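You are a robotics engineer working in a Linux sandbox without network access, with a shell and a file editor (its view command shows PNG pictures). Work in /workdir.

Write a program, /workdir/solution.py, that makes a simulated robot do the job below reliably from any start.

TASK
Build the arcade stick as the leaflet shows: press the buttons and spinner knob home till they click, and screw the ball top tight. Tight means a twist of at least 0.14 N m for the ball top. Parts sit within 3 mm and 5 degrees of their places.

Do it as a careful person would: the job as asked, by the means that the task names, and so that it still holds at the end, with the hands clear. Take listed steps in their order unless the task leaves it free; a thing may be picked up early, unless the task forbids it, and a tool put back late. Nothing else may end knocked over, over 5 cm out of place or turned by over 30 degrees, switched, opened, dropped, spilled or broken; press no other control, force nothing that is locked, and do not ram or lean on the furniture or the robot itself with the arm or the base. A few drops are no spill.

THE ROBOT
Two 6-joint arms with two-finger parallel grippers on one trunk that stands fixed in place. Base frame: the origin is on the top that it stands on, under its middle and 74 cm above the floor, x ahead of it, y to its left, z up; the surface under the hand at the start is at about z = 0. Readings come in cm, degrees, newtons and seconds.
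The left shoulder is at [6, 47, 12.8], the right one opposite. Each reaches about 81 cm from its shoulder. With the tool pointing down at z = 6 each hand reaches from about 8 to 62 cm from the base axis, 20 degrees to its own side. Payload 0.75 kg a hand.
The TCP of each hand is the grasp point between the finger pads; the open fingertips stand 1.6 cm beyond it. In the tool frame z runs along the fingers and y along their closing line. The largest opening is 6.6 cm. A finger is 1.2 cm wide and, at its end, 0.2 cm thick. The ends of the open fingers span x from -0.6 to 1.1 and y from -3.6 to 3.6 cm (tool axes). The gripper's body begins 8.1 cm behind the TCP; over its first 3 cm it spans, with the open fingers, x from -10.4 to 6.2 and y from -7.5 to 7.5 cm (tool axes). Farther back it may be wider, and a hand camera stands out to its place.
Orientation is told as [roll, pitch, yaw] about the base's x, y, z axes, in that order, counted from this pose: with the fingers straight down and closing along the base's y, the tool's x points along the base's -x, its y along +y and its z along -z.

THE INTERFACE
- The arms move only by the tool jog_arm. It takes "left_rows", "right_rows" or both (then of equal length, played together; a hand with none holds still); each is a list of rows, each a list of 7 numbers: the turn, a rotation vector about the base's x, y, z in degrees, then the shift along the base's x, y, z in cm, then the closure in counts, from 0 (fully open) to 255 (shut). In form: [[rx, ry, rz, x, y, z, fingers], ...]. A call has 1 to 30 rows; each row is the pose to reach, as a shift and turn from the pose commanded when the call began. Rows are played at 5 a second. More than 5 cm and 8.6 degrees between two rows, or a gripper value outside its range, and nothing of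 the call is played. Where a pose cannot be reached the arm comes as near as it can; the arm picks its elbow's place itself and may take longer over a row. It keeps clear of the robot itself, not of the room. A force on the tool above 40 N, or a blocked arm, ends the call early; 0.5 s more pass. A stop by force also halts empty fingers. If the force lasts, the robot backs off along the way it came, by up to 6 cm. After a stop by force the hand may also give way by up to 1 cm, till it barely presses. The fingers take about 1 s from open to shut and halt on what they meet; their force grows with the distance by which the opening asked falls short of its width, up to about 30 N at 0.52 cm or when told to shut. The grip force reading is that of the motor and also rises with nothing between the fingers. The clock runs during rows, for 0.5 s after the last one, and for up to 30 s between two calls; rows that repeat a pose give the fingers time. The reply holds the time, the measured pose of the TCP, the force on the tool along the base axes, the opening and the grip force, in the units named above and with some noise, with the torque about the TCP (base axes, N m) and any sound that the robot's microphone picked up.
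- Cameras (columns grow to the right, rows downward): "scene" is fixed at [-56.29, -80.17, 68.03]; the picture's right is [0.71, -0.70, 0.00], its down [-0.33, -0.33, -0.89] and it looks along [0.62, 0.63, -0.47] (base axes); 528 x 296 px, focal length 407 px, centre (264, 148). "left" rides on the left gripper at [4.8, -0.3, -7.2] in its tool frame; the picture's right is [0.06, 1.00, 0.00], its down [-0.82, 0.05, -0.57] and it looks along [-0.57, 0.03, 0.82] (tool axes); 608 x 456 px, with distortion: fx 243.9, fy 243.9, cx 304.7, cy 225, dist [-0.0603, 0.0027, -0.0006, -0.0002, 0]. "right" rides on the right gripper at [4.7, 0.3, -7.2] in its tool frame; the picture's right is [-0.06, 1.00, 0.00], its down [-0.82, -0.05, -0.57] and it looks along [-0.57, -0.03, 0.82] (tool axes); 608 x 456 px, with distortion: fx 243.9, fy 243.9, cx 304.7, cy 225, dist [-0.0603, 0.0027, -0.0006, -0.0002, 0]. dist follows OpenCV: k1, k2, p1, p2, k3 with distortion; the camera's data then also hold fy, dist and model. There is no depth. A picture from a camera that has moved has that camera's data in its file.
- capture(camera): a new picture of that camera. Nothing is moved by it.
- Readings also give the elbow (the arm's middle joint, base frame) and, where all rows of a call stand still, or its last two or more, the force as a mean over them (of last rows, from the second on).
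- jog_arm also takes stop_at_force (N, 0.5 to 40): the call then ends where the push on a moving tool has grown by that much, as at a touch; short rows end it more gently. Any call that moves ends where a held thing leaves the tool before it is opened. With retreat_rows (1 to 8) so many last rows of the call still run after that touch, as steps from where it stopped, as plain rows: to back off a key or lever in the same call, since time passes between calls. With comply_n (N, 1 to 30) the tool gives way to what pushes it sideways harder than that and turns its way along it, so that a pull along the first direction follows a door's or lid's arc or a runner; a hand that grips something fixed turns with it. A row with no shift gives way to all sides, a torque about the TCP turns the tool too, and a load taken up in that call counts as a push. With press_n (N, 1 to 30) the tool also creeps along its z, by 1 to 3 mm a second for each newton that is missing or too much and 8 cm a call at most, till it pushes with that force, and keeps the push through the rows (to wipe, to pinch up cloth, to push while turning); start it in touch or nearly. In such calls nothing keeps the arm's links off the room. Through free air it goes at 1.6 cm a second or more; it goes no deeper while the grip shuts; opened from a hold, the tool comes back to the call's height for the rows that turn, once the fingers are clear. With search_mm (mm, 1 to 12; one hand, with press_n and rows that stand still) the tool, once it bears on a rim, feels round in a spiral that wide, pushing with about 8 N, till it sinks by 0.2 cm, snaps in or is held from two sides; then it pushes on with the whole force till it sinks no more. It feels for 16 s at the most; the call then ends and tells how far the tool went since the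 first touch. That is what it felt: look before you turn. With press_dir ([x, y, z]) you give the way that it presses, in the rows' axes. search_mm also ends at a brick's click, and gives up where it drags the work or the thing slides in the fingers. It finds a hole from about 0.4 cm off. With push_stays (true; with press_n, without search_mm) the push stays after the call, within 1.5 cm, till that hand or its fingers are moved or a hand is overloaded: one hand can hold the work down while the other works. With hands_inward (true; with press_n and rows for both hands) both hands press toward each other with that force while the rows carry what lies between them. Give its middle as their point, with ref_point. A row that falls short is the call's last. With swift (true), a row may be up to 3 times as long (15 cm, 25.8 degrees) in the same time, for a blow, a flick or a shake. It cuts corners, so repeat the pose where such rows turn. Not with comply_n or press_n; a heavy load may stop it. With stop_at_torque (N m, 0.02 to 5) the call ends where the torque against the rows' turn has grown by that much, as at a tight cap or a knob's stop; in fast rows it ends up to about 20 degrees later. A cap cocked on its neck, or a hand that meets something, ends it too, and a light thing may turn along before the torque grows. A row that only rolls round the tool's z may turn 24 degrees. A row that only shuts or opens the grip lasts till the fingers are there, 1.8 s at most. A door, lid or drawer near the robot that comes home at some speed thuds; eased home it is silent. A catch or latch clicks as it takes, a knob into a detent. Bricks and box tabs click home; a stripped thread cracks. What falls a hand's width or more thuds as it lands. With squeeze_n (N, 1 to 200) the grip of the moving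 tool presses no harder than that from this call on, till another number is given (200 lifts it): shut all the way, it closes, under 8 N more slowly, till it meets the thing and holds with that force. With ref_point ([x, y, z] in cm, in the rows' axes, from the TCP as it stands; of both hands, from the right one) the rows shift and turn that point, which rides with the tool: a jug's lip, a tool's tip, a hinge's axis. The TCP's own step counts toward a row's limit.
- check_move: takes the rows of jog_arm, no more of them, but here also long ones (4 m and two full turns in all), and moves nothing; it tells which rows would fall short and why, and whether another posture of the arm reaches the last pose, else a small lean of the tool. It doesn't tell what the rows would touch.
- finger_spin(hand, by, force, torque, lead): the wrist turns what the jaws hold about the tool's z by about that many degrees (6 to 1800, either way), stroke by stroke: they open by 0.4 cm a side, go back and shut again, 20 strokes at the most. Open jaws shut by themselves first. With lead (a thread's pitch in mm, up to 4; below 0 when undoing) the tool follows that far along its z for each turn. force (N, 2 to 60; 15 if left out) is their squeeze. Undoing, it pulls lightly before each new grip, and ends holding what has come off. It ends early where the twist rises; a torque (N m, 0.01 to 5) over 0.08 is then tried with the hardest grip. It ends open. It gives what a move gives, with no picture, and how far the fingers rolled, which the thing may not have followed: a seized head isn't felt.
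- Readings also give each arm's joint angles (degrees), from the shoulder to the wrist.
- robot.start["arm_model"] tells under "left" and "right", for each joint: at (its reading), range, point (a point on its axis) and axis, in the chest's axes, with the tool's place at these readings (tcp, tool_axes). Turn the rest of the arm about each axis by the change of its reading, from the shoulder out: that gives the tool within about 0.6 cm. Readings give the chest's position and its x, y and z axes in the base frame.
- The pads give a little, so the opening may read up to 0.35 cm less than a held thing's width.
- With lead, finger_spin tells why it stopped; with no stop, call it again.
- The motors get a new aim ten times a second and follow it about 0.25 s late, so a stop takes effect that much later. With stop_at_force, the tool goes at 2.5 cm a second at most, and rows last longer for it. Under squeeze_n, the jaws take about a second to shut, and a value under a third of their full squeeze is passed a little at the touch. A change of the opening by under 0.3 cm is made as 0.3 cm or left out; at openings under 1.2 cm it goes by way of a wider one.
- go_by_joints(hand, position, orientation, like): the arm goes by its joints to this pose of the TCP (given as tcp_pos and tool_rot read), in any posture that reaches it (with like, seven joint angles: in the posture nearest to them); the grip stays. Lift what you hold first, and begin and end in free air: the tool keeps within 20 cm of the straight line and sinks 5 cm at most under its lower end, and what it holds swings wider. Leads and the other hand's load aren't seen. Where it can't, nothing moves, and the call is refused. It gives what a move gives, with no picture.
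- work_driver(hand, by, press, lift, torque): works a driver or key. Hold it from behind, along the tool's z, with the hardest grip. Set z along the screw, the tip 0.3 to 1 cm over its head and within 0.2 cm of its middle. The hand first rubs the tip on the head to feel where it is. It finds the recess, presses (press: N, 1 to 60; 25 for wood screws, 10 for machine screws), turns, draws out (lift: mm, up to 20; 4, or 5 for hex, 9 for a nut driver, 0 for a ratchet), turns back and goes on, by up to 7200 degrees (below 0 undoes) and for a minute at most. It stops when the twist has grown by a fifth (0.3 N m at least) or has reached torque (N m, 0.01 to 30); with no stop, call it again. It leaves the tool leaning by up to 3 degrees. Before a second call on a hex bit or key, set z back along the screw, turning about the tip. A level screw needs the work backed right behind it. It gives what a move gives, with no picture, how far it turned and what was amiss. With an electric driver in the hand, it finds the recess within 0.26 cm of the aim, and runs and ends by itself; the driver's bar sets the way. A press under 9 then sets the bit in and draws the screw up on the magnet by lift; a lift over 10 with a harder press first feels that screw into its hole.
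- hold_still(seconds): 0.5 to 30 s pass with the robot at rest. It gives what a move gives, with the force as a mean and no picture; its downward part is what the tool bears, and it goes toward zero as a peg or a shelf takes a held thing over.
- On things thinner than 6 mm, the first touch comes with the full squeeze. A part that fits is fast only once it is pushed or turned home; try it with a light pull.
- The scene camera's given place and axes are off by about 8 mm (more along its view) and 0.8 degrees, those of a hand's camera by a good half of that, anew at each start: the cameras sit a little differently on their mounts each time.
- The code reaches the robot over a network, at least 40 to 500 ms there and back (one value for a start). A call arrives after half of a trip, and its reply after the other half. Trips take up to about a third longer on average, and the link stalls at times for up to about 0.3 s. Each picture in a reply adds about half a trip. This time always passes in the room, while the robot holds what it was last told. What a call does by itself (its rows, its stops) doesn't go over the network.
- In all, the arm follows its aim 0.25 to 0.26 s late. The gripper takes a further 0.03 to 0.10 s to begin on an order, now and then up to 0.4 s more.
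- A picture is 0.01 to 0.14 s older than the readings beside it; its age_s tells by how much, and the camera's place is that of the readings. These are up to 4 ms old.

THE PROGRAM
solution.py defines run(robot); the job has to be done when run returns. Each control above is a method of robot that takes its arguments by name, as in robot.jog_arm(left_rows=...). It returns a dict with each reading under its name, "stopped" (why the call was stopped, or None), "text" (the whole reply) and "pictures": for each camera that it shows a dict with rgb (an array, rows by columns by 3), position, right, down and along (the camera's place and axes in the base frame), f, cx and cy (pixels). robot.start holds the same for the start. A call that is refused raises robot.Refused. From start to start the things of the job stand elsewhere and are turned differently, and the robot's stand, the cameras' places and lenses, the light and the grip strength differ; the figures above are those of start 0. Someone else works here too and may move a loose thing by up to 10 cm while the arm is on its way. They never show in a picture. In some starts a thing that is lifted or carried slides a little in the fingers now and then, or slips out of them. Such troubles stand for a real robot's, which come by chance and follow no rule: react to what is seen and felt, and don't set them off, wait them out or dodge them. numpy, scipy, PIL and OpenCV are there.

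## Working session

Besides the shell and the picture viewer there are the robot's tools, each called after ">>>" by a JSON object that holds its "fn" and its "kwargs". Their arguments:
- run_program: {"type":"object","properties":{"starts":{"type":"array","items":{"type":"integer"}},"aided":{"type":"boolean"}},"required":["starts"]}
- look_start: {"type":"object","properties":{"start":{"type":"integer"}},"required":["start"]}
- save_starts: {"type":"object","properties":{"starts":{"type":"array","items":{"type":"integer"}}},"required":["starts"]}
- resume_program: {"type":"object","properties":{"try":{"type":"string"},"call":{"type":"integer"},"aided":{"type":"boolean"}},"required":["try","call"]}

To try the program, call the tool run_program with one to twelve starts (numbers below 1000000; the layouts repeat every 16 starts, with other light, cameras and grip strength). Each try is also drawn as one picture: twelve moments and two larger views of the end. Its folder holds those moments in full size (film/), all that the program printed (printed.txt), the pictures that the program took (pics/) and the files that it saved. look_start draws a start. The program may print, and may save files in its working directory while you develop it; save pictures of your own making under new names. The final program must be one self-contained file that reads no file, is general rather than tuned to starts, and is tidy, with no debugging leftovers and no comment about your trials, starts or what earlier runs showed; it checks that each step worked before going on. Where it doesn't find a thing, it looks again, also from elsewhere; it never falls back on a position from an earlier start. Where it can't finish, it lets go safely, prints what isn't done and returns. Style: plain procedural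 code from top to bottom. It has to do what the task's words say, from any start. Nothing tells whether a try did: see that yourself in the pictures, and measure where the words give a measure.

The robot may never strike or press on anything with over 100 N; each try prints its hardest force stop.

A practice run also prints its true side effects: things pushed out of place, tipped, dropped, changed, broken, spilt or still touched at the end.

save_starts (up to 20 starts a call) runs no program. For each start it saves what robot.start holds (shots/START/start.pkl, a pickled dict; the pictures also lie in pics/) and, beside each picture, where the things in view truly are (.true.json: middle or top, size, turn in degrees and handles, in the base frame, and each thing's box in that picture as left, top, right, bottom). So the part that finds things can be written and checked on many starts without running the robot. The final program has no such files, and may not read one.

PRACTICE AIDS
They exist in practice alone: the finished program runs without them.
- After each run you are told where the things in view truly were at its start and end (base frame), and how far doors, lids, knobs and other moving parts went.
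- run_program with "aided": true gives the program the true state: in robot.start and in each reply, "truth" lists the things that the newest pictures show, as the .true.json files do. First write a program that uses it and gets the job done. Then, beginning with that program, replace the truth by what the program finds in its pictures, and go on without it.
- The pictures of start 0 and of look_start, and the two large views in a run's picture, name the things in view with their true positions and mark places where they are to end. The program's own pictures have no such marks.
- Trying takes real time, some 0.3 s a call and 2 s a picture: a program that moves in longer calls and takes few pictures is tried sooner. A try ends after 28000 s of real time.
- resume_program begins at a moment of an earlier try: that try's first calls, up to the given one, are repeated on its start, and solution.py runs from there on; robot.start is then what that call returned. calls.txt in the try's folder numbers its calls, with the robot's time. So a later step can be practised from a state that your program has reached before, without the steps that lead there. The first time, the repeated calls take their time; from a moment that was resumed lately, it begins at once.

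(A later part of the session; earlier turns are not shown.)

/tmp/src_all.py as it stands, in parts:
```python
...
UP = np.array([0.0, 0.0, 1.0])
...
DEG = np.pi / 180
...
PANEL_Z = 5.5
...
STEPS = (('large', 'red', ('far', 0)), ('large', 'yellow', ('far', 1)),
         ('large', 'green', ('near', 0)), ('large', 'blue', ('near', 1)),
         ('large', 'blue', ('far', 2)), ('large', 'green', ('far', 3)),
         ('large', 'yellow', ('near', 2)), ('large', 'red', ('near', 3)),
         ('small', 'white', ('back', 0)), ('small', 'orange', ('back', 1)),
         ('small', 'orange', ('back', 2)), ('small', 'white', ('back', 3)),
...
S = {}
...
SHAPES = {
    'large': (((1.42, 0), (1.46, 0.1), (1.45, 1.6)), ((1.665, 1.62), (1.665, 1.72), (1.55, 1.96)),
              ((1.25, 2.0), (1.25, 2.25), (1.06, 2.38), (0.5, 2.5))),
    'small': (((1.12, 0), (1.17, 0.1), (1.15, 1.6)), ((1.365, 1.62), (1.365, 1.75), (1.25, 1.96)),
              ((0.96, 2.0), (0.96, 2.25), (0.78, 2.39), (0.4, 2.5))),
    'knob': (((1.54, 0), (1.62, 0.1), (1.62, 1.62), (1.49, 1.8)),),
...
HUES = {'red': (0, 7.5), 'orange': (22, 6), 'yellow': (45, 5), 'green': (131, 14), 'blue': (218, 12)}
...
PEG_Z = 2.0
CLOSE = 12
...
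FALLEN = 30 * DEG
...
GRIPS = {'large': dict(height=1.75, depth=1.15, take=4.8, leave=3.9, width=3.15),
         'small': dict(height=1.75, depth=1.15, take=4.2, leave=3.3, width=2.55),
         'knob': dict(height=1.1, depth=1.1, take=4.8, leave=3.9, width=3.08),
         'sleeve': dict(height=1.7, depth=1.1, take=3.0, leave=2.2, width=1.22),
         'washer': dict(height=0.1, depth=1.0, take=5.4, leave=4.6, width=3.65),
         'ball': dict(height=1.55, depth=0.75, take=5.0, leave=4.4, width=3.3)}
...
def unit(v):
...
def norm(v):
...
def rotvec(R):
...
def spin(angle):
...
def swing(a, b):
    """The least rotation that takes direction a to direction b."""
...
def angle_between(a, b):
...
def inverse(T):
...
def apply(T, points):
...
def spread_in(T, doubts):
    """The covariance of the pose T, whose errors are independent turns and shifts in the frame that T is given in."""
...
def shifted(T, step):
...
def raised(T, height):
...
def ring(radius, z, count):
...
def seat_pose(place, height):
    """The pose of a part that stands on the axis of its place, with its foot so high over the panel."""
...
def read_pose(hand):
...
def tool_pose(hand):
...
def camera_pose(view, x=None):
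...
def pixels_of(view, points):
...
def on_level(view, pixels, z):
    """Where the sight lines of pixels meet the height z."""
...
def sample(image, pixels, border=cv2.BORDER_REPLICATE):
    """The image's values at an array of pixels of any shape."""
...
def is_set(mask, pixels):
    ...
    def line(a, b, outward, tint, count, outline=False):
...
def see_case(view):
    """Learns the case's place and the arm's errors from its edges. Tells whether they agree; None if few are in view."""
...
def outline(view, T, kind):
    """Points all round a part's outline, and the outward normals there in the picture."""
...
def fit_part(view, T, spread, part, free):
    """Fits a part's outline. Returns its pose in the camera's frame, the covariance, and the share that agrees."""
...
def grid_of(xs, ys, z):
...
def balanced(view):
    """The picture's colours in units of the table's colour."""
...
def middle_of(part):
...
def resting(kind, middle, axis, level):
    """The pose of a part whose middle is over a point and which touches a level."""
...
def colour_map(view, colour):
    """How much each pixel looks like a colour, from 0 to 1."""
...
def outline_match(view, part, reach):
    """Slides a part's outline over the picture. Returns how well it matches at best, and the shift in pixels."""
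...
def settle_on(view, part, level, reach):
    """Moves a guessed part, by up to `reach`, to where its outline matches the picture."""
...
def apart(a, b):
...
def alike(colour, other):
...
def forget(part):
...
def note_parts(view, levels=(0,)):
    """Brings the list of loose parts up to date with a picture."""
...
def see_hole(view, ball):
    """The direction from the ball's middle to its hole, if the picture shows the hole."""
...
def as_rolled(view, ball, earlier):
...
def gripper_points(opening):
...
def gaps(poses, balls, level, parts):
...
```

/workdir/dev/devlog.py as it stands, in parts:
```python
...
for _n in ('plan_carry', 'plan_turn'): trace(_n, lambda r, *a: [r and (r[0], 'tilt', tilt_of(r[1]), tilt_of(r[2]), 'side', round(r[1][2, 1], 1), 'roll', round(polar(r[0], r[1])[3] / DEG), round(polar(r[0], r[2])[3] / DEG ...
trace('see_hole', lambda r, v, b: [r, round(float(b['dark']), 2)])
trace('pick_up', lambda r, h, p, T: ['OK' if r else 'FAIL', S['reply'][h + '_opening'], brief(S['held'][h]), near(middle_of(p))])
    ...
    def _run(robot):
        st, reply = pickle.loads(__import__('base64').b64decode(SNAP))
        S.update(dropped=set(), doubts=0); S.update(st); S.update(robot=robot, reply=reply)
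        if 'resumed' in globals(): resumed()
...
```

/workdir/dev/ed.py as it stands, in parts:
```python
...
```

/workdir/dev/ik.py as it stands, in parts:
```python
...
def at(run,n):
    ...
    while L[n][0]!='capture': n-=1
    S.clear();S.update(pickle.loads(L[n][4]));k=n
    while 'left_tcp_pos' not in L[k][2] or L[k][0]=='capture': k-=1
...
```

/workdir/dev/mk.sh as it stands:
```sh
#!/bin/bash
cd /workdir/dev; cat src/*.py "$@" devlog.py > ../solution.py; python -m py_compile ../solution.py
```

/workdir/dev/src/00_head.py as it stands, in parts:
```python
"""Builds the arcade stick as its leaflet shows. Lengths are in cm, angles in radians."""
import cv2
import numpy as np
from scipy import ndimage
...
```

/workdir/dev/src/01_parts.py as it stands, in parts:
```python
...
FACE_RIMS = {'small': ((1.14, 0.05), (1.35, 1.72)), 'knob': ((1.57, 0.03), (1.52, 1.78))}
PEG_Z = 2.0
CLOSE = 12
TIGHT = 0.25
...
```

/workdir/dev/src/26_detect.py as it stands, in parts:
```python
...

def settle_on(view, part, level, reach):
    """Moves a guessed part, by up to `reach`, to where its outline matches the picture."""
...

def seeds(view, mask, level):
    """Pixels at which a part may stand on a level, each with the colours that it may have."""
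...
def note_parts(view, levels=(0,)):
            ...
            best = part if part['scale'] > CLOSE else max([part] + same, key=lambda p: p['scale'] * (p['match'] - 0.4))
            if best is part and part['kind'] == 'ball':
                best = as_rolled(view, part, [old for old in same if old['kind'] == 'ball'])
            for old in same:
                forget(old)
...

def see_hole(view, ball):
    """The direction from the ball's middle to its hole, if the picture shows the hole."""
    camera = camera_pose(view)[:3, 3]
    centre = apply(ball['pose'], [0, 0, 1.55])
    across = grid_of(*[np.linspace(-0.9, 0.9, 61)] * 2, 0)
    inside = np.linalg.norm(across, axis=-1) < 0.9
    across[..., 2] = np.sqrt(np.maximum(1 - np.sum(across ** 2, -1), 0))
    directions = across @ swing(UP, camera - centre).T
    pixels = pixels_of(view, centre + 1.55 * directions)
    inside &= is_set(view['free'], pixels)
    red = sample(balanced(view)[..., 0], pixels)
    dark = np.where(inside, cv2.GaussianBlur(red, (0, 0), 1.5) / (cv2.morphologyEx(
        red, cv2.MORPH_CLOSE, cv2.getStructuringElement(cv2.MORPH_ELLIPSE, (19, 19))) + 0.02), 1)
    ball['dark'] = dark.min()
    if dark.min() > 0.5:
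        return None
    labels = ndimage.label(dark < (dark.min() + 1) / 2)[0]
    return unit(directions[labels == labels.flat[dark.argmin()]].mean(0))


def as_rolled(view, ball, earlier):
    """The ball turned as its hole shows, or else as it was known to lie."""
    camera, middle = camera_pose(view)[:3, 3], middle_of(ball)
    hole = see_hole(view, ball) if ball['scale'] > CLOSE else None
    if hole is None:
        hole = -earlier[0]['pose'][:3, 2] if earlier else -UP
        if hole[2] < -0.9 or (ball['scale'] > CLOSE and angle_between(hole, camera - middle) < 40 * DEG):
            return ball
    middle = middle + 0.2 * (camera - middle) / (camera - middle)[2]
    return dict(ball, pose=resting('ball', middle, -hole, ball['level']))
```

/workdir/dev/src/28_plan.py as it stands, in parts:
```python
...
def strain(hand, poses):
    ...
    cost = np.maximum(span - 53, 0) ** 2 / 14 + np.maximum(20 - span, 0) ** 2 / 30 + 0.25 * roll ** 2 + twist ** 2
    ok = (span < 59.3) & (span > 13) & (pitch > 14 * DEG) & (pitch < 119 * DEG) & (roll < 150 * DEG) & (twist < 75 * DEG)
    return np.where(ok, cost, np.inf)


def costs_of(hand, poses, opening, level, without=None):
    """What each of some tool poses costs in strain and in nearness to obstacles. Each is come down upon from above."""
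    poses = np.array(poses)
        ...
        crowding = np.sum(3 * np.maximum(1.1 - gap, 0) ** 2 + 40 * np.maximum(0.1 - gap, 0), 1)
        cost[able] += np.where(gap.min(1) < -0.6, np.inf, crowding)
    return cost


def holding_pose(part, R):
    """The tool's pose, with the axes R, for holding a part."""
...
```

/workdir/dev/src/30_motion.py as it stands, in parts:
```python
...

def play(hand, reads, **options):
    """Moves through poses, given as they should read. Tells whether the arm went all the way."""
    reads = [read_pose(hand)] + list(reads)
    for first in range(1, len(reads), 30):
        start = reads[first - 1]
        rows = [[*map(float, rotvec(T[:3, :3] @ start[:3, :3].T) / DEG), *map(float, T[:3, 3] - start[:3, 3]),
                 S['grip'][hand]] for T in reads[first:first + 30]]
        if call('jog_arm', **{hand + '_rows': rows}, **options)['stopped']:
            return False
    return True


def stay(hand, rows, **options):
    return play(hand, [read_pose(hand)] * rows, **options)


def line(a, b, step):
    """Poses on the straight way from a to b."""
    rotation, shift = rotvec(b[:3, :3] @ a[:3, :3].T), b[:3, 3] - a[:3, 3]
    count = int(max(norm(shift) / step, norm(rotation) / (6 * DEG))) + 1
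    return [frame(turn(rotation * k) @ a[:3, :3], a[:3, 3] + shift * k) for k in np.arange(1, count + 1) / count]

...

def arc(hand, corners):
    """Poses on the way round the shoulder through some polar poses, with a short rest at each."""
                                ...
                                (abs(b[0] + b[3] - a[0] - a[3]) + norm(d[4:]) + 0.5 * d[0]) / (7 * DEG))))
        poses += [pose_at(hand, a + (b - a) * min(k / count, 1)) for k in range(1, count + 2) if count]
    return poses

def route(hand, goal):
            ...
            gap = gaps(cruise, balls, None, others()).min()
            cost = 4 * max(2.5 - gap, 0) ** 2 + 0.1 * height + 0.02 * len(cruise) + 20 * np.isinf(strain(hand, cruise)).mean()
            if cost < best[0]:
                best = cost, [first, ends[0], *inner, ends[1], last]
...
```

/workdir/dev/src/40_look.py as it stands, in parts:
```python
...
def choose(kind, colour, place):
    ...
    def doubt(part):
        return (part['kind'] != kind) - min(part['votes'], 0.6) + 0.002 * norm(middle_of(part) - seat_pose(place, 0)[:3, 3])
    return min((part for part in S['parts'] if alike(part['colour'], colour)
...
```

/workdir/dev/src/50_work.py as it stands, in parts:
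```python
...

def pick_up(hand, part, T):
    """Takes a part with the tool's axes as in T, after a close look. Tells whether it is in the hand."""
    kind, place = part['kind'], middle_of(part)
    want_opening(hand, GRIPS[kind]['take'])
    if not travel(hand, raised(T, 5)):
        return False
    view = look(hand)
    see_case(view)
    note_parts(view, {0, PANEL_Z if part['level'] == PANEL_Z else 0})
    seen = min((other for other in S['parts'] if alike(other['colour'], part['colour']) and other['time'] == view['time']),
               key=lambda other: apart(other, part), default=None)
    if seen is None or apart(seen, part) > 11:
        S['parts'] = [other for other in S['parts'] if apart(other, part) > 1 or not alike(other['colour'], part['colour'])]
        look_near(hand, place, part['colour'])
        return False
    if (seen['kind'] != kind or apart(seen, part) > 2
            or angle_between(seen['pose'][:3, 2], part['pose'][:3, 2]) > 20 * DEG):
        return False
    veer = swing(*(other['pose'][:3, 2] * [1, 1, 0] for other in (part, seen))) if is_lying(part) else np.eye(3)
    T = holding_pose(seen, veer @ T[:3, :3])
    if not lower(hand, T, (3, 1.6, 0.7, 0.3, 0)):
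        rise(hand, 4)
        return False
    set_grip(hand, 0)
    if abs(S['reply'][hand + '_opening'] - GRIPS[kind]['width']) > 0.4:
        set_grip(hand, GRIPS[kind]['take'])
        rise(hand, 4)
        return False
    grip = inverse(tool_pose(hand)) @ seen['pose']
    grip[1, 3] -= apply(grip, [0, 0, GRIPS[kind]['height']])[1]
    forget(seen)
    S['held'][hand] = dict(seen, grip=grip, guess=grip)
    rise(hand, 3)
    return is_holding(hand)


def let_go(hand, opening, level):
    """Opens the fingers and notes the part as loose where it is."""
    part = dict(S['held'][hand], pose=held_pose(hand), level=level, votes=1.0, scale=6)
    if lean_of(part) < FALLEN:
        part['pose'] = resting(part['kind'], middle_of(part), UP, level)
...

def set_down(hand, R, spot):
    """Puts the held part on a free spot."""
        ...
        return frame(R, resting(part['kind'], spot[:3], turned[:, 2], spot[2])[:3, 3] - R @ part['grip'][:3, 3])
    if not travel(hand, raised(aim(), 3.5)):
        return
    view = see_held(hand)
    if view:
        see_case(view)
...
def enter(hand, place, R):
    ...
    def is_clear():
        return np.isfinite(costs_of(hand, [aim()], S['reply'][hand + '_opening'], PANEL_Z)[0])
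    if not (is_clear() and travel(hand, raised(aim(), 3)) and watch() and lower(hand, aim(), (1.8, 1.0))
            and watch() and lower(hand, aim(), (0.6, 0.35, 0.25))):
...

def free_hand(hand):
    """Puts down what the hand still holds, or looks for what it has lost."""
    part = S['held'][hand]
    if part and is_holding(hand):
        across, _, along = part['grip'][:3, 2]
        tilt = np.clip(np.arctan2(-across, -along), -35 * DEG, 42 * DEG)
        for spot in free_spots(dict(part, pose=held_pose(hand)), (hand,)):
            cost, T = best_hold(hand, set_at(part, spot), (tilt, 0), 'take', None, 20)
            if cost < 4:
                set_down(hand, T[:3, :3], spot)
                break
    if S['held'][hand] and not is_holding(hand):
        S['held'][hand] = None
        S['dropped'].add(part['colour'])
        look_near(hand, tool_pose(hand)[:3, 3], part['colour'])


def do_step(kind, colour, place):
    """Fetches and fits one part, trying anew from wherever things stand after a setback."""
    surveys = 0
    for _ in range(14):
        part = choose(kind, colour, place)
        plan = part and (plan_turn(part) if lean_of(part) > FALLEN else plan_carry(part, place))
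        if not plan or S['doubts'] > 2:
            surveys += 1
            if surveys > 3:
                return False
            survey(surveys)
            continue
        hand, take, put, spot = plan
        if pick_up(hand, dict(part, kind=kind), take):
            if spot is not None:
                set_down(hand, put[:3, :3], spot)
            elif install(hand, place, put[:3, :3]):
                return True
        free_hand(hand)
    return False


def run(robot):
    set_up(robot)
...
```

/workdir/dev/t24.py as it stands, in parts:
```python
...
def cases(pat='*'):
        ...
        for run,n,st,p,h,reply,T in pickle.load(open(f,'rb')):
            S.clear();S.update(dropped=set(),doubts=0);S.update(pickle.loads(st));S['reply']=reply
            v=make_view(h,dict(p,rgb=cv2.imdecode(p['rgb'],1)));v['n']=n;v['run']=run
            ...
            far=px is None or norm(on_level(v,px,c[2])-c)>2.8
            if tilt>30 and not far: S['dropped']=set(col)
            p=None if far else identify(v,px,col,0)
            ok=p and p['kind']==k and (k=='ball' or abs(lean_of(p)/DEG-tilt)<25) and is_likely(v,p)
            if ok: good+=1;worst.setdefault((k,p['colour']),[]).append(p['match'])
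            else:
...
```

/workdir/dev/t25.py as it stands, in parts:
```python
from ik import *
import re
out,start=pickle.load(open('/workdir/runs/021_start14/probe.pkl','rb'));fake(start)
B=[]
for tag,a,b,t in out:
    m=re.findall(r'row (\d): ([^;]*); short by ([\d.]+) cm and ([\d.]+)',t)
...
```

```bash
cd /workdir/dev; python - <<'EOF'
from ed import *
sub('00','import cv2\n','import re\n\nimport cv2\n')
sub('10',"dropped=set(), doubts=0)","dropped=set(), doubts=0, failed=[])\n    S['ball axis'] = UP")
sub('01','PEG_Z = 2.0\n',"# The leans, in degrees, at which a fallen part comes to rest.\nFALLS = {'large': (83, 148, 180), 'small': (83, 143, 180), 'knob': (90, 180), 'sleeve': (90,)}\nPEG_Z = 2.0\n")
# ---- vision
cut('26','def settle_on','def seeds','''def settle_on(view, part, reach):
    """Moves a guessed part, by up to `reach`, to where its outline matches the picture."""
    middle, camera = middle_of(part), camera_pose(view)
    away = apply(inverse(camera), middle)
    _, shift = outline_match(view, part, reach * view['f'] / away[2])
    pose = shifted(part['pose'], on_level(view, pixels_of(view, middle) + shift, middle[2]) - middle)
    turns = [0.06, 0.06, 0.25] if lean_of(part) > FALLEN else [0.002] * 3
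    shifts = [0.3, 0.3, 0.4] if part['kind'] == 'ball' else [0.2, 0.2, 0.15]
    doubt = spread_in(shifted(pose, -apply(pose, [0, 0, 1])), turns + shifts)
    T, _, share = fit_part(view, inverse(camera) @ pose, doubt, part, view['free'])
    part = dict(part, pose=camera @ T, time=view['time'], scale=view['f'] / norm(away))
    part['match'] = 0.75 * outline_match(view, part, 0)[0] + 0.25 * share - face_misfit(view, part)
    if part['kind'] == 'ball':
        seen = middle_of(part)
        part['match'] -= 0.3 * max(abs(seen[2] - middle[2]) - 0.6, 0)
        part['pose'] = shifted(part['pose'], on_level(view, pixels_of(view, seen), middle[2]) - seen)
    return part


def face_misfit(view, part):
    """How much speaks against a part in what lies inside its outline.

    A washer has a hole; a button has a crease round its plunger and an edge round its foot.
    """
    def on_ring(layer, radius, z):
        return sample(layer, pixels_of(view, apply(part['pose'], ring(radius, z, 24))))
    kind = part['kind']
    if kind == 'washer':
        return 0.5 * np.mean(on_ring(colour_map(view, 'red'), 0.4, 0.2))
    eye = unit(apply(inverse(part['pose']), camera_pose(view)[:3, 3]) - UP)
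    if kind not in ('large', 'small') or -0.3 < eye[2] < 0.5:
        return 0.06
    light, near = balanced(view).max(-1) + 0.01, ring(1, 0, 24) @ eye > 0
    if eye[2] > 0:
        radius = SHAPES[kind][2][0][0]
        wall = np.min([on_ring(light, radius + out, 2.05) for out in (-0.04, 0.04)], 0)
        beside = np.minimum(on_ring(light, radius - 0.25, 2.4), on_ring(light, radius + 0.27, 1.96))
        part['crease'] = np.median((1 - wall / beside)[near])
        evidence = part['crease'] / 0.05
    else:
        radius = SHAPES[kind][0][0][0]
        deep, face, wall = (np.log(on_ring(light, radius + out, z)) for out, z in ((-0.5, 0), (-0.17, 0), (0.1, 0.25)))
        evidence = np.mean((np.abs(face - wall) - 1.5 * np.abs(face - deep))[near]) / 0.05
    return 0.2 * np.clip(1 - evidence, 0, 1) * np.clip(part['scale'] / 13, 0.7 * (part['colour'] == 'white'), 1) ** 2


def identify(view, pixel, colours, level):
    """The part that explains best what the picture shows round a pixel."""
    def guess(kind, colour, axis, under=level):
        part = dict(kind=kind, colour=colour, level=under, pose=resting(kind, [0, 0, 0], axis, under))
        middle = middle_of(part)
        return dict(part, pose=shifted(part['pose'], on_level(view, pixel, middle[2]) - middle))
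    kinds = sorted({(kind, colour) for kind, colour, _ in STEPS if colour in colours})
    guesses = [guess(kind, colour, UP) for kind, colour in kinds]
    if level == 0 and 'red' in colours:
        guesses.append(guess('washer', 'red', UP, PEG_Z))
    reach = 0.6 if colours[0] in HUES else 1.5
    best = max((settle_on(view, part, reach) for part in guesses), key=lambda part: part['match'])
    dropped = [(kind, colour) for kind, colour in kinds if (kind, colour) in S['dropped']]
    if best['match'] > (0.72 if best.get('crease', 0) > 0.12 else 0.86) or (best['scale'] < CLOSE and not dropped):
        return best
    fallen = [guess(kind, colour, axis) for kind, colour in kinds for lean in np.array(FALLS.get(kind, ())) * DEG
              for axis in ring(np.sin(lean), np.cos(lean), 1 if lean > 3 else 16)]
    for part in sorted(fallen, key=lambda part: -outline_match(view, part, reach * best['scale'])[0])[:8]:
        part = settle_on(view, part, reach)
        part['match'] -= 0.03 if (part['kind'], part['colour']) in dropped else 0.22
        best = max(best, part, key=lambda part: part['match'])
    return best


''')
sub('26','''            if best is part and part['kind'] == 'ball':
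                best = as_rolled(view, part, [old for old in same if old['kind'] == 'ball'])
''','''            if part['kind'] == 'ball' and part['scale'] > CLOSE:
                see_hole(view, part)
''')
cut('26','def see_hole',None,'''def see_hole(view, ball):
    """Notes how the ball lies if the picture shows its hole, or that it is not known if the hole ought to show."""
    camera = camera_pose(view)[:3, 3]
    centre = apply(ball['pose'], [0, 0, 1.55])
    across = grid_of(*[np.linspace(-0.9, 0.9, 61)] * 2, 0)
    inside = np.linalg.norm(across, axis=-1) < 0.9
    across[..., 2] = np.sqrt(np.maximum(1 - np.sum(across ** 2, -1), 0))
    directions = across @ swing(UP, camera - centre).T
    pixels = pixels_of(view, centre + 1.55 * directions)
    inside &= is_set(view['free'], pixels)
    red = sample(balanced(view)[..., 0], pixels)
    around = cv2.morphologyEx(red, cv2.MORPH_CLOSE, cv2.getStructuringElement(cv2.MORPH_ELLIPSE, (19, 19)))
    dark = np.where(inside, cv2.GaussianBlur(red, (0, 0), 1.5) / (around + 0.02), 1)
    ball['dark'] = dark.min()
    if dark.min() < 0.52:
        labels = ndimage.label(dark < (dark.min() + 1) / 2)[0]
        S['ball axis'] = -unit(directions[labels == labels.flat[dark.argmin()]].mean(0))
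    elif S['ball axis'] is not None and angle_between(S['ball axis'], centre - camera) < 35 * DEG:
        S['ball axis'] = None


def taken_as(part, kind):
    """A seen part as one of a kind. A ball that lies in an unknown way is taken to lie on its side."""
    if kind == part['kind'] != 'ball':
        return part
    axis = UP if kind != 'ball' else S['ball axis']
    if axis is None:
        axis = spin(len(S['failed'])) @ [1, 0, 0]
    level = part['level'] if kind == 'washer' or part['level'] != PEG_Z else 0
    return dict(part, kind=kind, level=level, pose=resting(kind, middle_of(part), axis, level))
''')
# ---- plan
sub('28','''    ok = (span < 59.3) & (span > 13) &''','''    away = np.linalg.norm((poses[:, :3, 3] - S['shoulder'][hand])[:, :2], axis=1)
    room = away - 14 - np.minimum(5.5 * roll, 4.5) - 6 * np.sum(fingers * outward, 1)
    room += 0.5 * np.maximum(poses[:, 2, 3] - 5, 0)
    cost += np.maximum(3 - room, 0) ** 2
    ok = (span < upper + fore - 1.3) & (room > 0) &''')
sub('28',"(pitch < 119 * DEG) & (roll < 150 * DEG) & (twist < 75 * DEG)\n","(pitch < 119 * DEG)\n    ok &= (roll < 150 * DEG) & (twist < 75 * DEG)\n")
sub('28','''        cost[able] += np.where(gap.min(1) < -0.6, np.inf, crowding)
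''','''        cost[able] += np.where(gap.min(1) < -0.6, np.inf, crowding)
    for T in S['failed']:
        near = np.linalg.norm(poses[:, :3, 3] - T[:3, 3], axis=1) < 2.5
        cost += 4 * (near & (np.sum(poses[:, :3, :3] * T[:3, :3], (1, 2)) > 1 + 2 * np.cos(25 * DEG)))
''')
sub('28','''    """What each of some tool poses costs in strain and in nearness to obstacles. Each is come down upon from above."""''','''    """What each of some tool poses costs in strain, in nearness to obstacles and in likeness to one that failed."""''')
# ---- motion
cut('30','def play','def stay','''def play(hand, reads, **options):
    """Moves through poses, given as they should read, passing over any out of reach. Tells whether it got to the last."""
    reads, start, skipped = list(reads), read_pose(hand), 0
    while reads:
        rows = [[*map(float, rotvec(T[:3, :3] @ start[:3, :3].T) / DEG), *map(float, T[:3, 3] - start[:3, 3]),
                 S['grip'][hand]] for T in reads[:30]]
        reply = call('jog_arm', **{hand + '_rows': rows}, **options)
        if reply['stopped']:
            return False
        short = re.search(r'out of reach.*?row (\\d+)', reply['text'])
        if not short:
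            start, reads = reads[len(rows) - 1], reads[len(rows):]
            continue
        start, reads, skipped = read_pose(hand), reads[int(short[1]):], skipped + 1
        if not reads or skipped > 10:
            return False
        reads[:1] = line(start, reads[0], 4)
    return True


''')
sub('30','''def arc(hand, corners):''','''def within_reach(hand, T):
    """A pose drawn towards the shoulder as far as the arm's length asks."""
    upper, fore, palm = S['links']
    reach = T[:3, 3] - palm * T[:3, 2] - S['shoulder'][hand]
    most = np.sqrt(max((upper + fore - 1.3) ** 2 - reach[2] ** 2, 1))
    return shifted(T, -max(norm(reach[:2]) - most, 0) * unit(reach * [1, 1, 0]))


def arc(hand, corners):''')
sub('30','''if count]
    return poses''','''if count]
    return [within_reach(hand, T) for T in poses]''')
sub('30',"cost = 4 * max(2.5 - gap, 0) ** 2 + 0.1 * height + 0.02 * len(cruise) + 20 * np.isinf(strain(hand, cruise)).mean()",
"cost = 4 * max(2.5 - gap, 0) ** 2 + 0.1 * height + 0.02 * len(cruise)\n            cost += 20 * np.isinf(strain(hand, cruise)).mean()")
sub('28',"(span < upper + fore - 1.3)","(span < upper + fore - 1.29)")
# ---- look
sub('40',"return (part['kind'] != kind) - min(part['votes'], 0.6) + 0.002 * norm(middle_of(part) - seat_pose(place, 0)[:3, 3])",
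"""way = norm(middle_of(part) - seat_pose(place, 0)[:3, 3])
        return (part['kind'] != kind) - min(part['votes'], 0.6) - 0.3 * (part['level'] == PANEL_Z) + 0.002 * way""")
# ---- work
cut('50','def pick_up','def set_down','''def pick_up(hand, part, T):
    """Takes a part with the tool's axes as in T, after a close look. Tells whether it is in the hand."""
    kind = part['kind']
    want_opening(hand, GRIPS[kind]['take'])
    if not travel(hand, raised(T, 5)):
        S['failed'].append(T)
        return False
    view = look(hand)
    see_case(view)
    note_parts(view, {0, PANEL_Z if part['level'] == PANEL_Z else 0})
    found = min((other for other in S['parts'] if alike(other['colour'], part['colour']) and other['time'] == view['time']),
                key=lambda other: apart(other, part), default=None)
    if found is None or apart(found, part) > 2:
        S['parts'] = [other for other in S['parts'] if apart(other, part) > 1 or not alike(other['colour'], part['colour'])]
        if found is None or apart(found, part) > 11:
            look_near(hand, middle_of(part), part['colour'])
        return False
    seen = taken_as(found, kind)
    if found['kind'] != kind or angle_between(seen['pose'][:3, 2], part['pose'][:3, 2]) > 20 * DEG:
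        return False
    veer = swing(*(other['pose'][:3, 2] * [1, 1, 0] for other in (part, seen))) if is_lying(part) else np.eye(3)
    T = holding_pose(seen, veer @ T[:3, :3])
    if not (lower(hand, T, (3, 1.6, 0.7, 0.3, 0)) and set_grip(hand, 0)
            and abs(S['reply'][hand + '_opening'] - GRIPS[kind]['width']) < 0.4):
        S['failed'].append(T)
        set_grip(hand, GRIPS[kind]['take'])
        rise(hand, 4)
        return False
    grip = inverse(tool_pose(hand)) @ seen['pose']
    grip[1, 3] -= apply(grip, [0, 0, GRIPS[kind]['height']])[1]
    forget(found)
    S['held'][hand] = dict(seen, grip=grip, guess=grip)
    rise(hand, 3)
    return is_holding(hand)


def let_go(hand, opening, level):
    """Opens the fingers and notes the part as loose where it is."""
    part = dict(S['held'][hand], pose=held_pose(hand), level=level, votes=1.0, scale=6)
    if lean_of(part) < FALLEN:
        part['pose'] = resting(part['kind'], middle_of(part), UP, level)
    if part['kind'] == 'ball' and S['ball axis'] is not None:
        S['ball axis'] = part['pose'][:3, 2]
    set_grip(hand, opening)
    S['held'][hand] = None
    S['parts'].append(part)
    return part


''')
sub('50','''    if not travel(hand, raised(aim(), 3.5)):
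        return
''','''    if not travel(hand, raised(aim(), 3.5)):
        S['failed'].append(aim())
        return
''')
sub('50','''        return np.isfinite(costs_of(hand, [aim()], S['reply'][hand + '_opening'], PANEL_Z)[0])
''','''        gap = gaps(aim()[None], gripper_points(S['reply'][hand + '_opening']), PANEL_Z, others())
        return gap.min() > -0.6 and angle_between(R @ part['grip'][:3, 2], UP) < FALLEN
''')
sub('50','''        rise(hand, 3)
    else:
        return False
    release''','''        rise(hand, 3)
    else:
        S['ball axis'] = None if kind == 'ball' and S['doubts'] == 0 else S['ball axis']
        return False
    release''')
cut('50','def free_hand','def run','''def free_hand(hand):
    """Puts down what the hand still holds, or looks for what it has lost. Tells whether the hand is empty."""
    part = S['held'][hand]
    if part and is_holding(hand):
        across, _, along = part['grip'][:3, 2]
        tilt = np.clip(np.arctan2(-across, -along), -35 * DEG, 42 * DEG)
        for spot in free_spots(dict(part, pose=held_pose(hand)), (hand,))[:200:4]:
            cost, T = best_hold(hand, set_at(part, spot), (tilt, 0), 'take', None, 20)
            if cost < 4 and is_holding(hand):
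                set_down(hand, T[:3, :3], spot)
    if S['held'][hand] and not is_holding(hand):
        S['held'][hand] = None
        S['dropped'].add((part['kind'], part['colour']))
        if part['kind'] == 'ball':
            S['ball axis'] = None
        look_near(hand, tool_pose(hand)[:3, 3], part['colour'])
    return S['held'][hand] is None


def do_step(kind, colour, place):
    """Fetches and fits one part, trying anew from wherever things stand after a setback."""
    surveys = 0
    for _ in range(40):
        part = choose(kind, colour, place)
        part = part and taken_as(part, kind)
        plan = part and (plan_turn(part) if lean_of(part) > FALLEN else plan_carry(part, place))
        if not plan or S['doubts'] > 2:
            surveys += 1
            if surveys > 3:
                return False
            survey(surveys)
            continue
        hand, take, put, spot = plan
        if pick_up(hand, part, take):
            if spot is not None:
                set_down(hand, put[:3, :3], spot)
            elif install(hand, place, put[:3, :3]):
                return True
            else:
                S['failed'].append(put)
        if not free_hand(hand):
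            return False
    return False


''')
s=open('devlog.py').read()
s=s.replace("trace('see_hole', lambda r, v, b: [r, round(float(b['dark']), 2)])","trace('see_hole', lambda r, v, b: [S['ball axis'], round(float(b['dark']), 2)])")
s=s.replace("S.update(dropped=set(), doubts=0);","S.update({'ball axis': UP}, dropped=set(), doubts=0, failed=[]);")
open('devlog.py','w').write(s)
s=open('t24.py').read()
s=s.replace("S.update(dropped=set(),doubts=0);","S.update({'ball axis':UP},dropped=set(),doubts=0,failed=[]);").replace("if tilt>30 and not far: S['dropped']=set(col)","if not far: S['dropped']={(a,b) for a,b,_ in STEPS}")
s=s.replace("            if ok: good","            if ok and k=='ball': see_hole(v,p);worst.setdefault(('dark',tilt),[]).append(p['dark'])\n            if ok: good")
open('t24.py','w').write(s)
EOF
sed -i "s/S.clear();S.update(pickle.loads(L\[n\]\[4\]))/S.clear();S.update({'ball axis':UP},dropped=set(),doubts=0,failed=[]);S.update(pickle.loads(L[n][4]))/" ik.py; time python t24.py; python t23.py 1 3 4 7 14
```

```text
0 start0 583 knob 0 -> grey knob [50.7 43.6  1.7] L0 up-0.01 m0.70 s18 True
1 start0 585 knob 0 -> grey knob [50.9 43.5  0.8] L0 up-1.00 m0.72 s17 True
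2 start0 587 knob 0 -> grey knob [50.9 43.5  0.8] L0 up-1.00 m0.64 s17 True
3 start0 669 knob 0 -> grey knob [43.9 26.3  1. ] L0 up-1.00 m0.67 s17 True
4 start0 671 knob 0 -> grey knob [43.9 26.4  1.6] L0 up0.05 m0.64 s18 True
5 start0 2 knob 0 -> grey knob [51.  43.5  0.8] L0 up-1.00 m0.64 s17 True
6 start1 416 small 0 -> grey knob [15.8  2.3  0.9] L0 up1.00 m0.55 s13 True
7 start1 497 small 143 -> orange small [51.9  8.6  1.3] L0 up0.11 m0.81 s18 True
8 start4 869 ball 0 -> red large [18.   2.   1.3] L0 up1.00 m0.87 s16 True
161 good {('large', 'red'): [0.79, 0.88], ('large', 'yellow'): [0.78, 0.91], ('large', 'green'): [0.67, 0.88], ('large', 'blue'): [0.6, 0.83], ('small', 'white'): [0.49, 0.84], ('small', 'orange'): [0.76, 0.88], ('knob', 'grey'): [0.61, 0.7], ('washer', 'red'): [0.99, 1.0], ('dark', 0): [0.78, 0.81], ('ball', 'red'): [0.84, 0.89], ('sleeve', 'red'): [0.8, 0.88], ('dark', 80): [0.84, 0.84], ('dark', 37): [0.83, 0.83], ('dark', 38): [0.77, 0.83]}
1 True r0 r0 r1 r5 r0 r1 r6 r2 r0 l*s7 l*2 r1 l3 l1 l1 l2 5
3 False r2 r0 r2 r5 r0 r1 r4 r*s7 l0 l0 l0 l*3 l1 l0 l0 l1 5
4 True r1 r0 r1 r5 r0 r2 r4 r2 l*2 l*2 r0 l*4 l*4 l*4 l2 l*3 6
7 False l0 r2 r*4 r7 l0 r1 r4 r2 l0 l0 l0 l1 l0 l0 l0 l*3 5
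14 True r*2 r*2 l1 r*6 r*2 r*3 l4 l5 l2 l0 l0 l1 l3 l0 l0 l0 6
real	0m32.376s
user	0m32.436s
sys	0m0.301s
```

```bash
cd /workdir/dev; ls; wc -l src/*.py; cat mk.sh
```

```text
an1.py
an2.py
an3.py
an4.py
ba.pkl
ba.py
base.py
devlog.py
e1.py
e2.py
e3.py
ed.py
err.py
err2.py
fing.py
ik.py
lay.pkl
lay.py
load.py
mk.sh
mkset.py
prof.py
res.py
set
sm
src
sy
t1.py
t10.py
t11.py
t12.py
t13.py
t14.py
t15.py
t16.py
t17.py
t18.py
t19.py
t2.py
t20.py
t21.py
t22.py
t23.py
t24.py
t25.py
t3.py
t4.py
t5.py
t6.py
t7.py
t8.py
t9.py
util.py
x10.py
x11.py
x4.py
x5.py
x6.py
x7.py
x8.py
x9.py
xcommon.py
   52 src/00_head.py
   47 src/01_parts.py
  229 src/10_geometry.py
  278 src/20_vision.py
   54 src/22_outline.py
   85 src/24_room.py
  249 src/26_detect.py
  197 src/28_plan.py
  168 src/30_motion.py
   94 src/40_look.py
  293 src/50_work.py
 1746 total
#!/bin/bash
cd /workdir/dev; cat src/*.py "$@" devlog.py > ../solution.py; python -m py_compile ../solution.py
```

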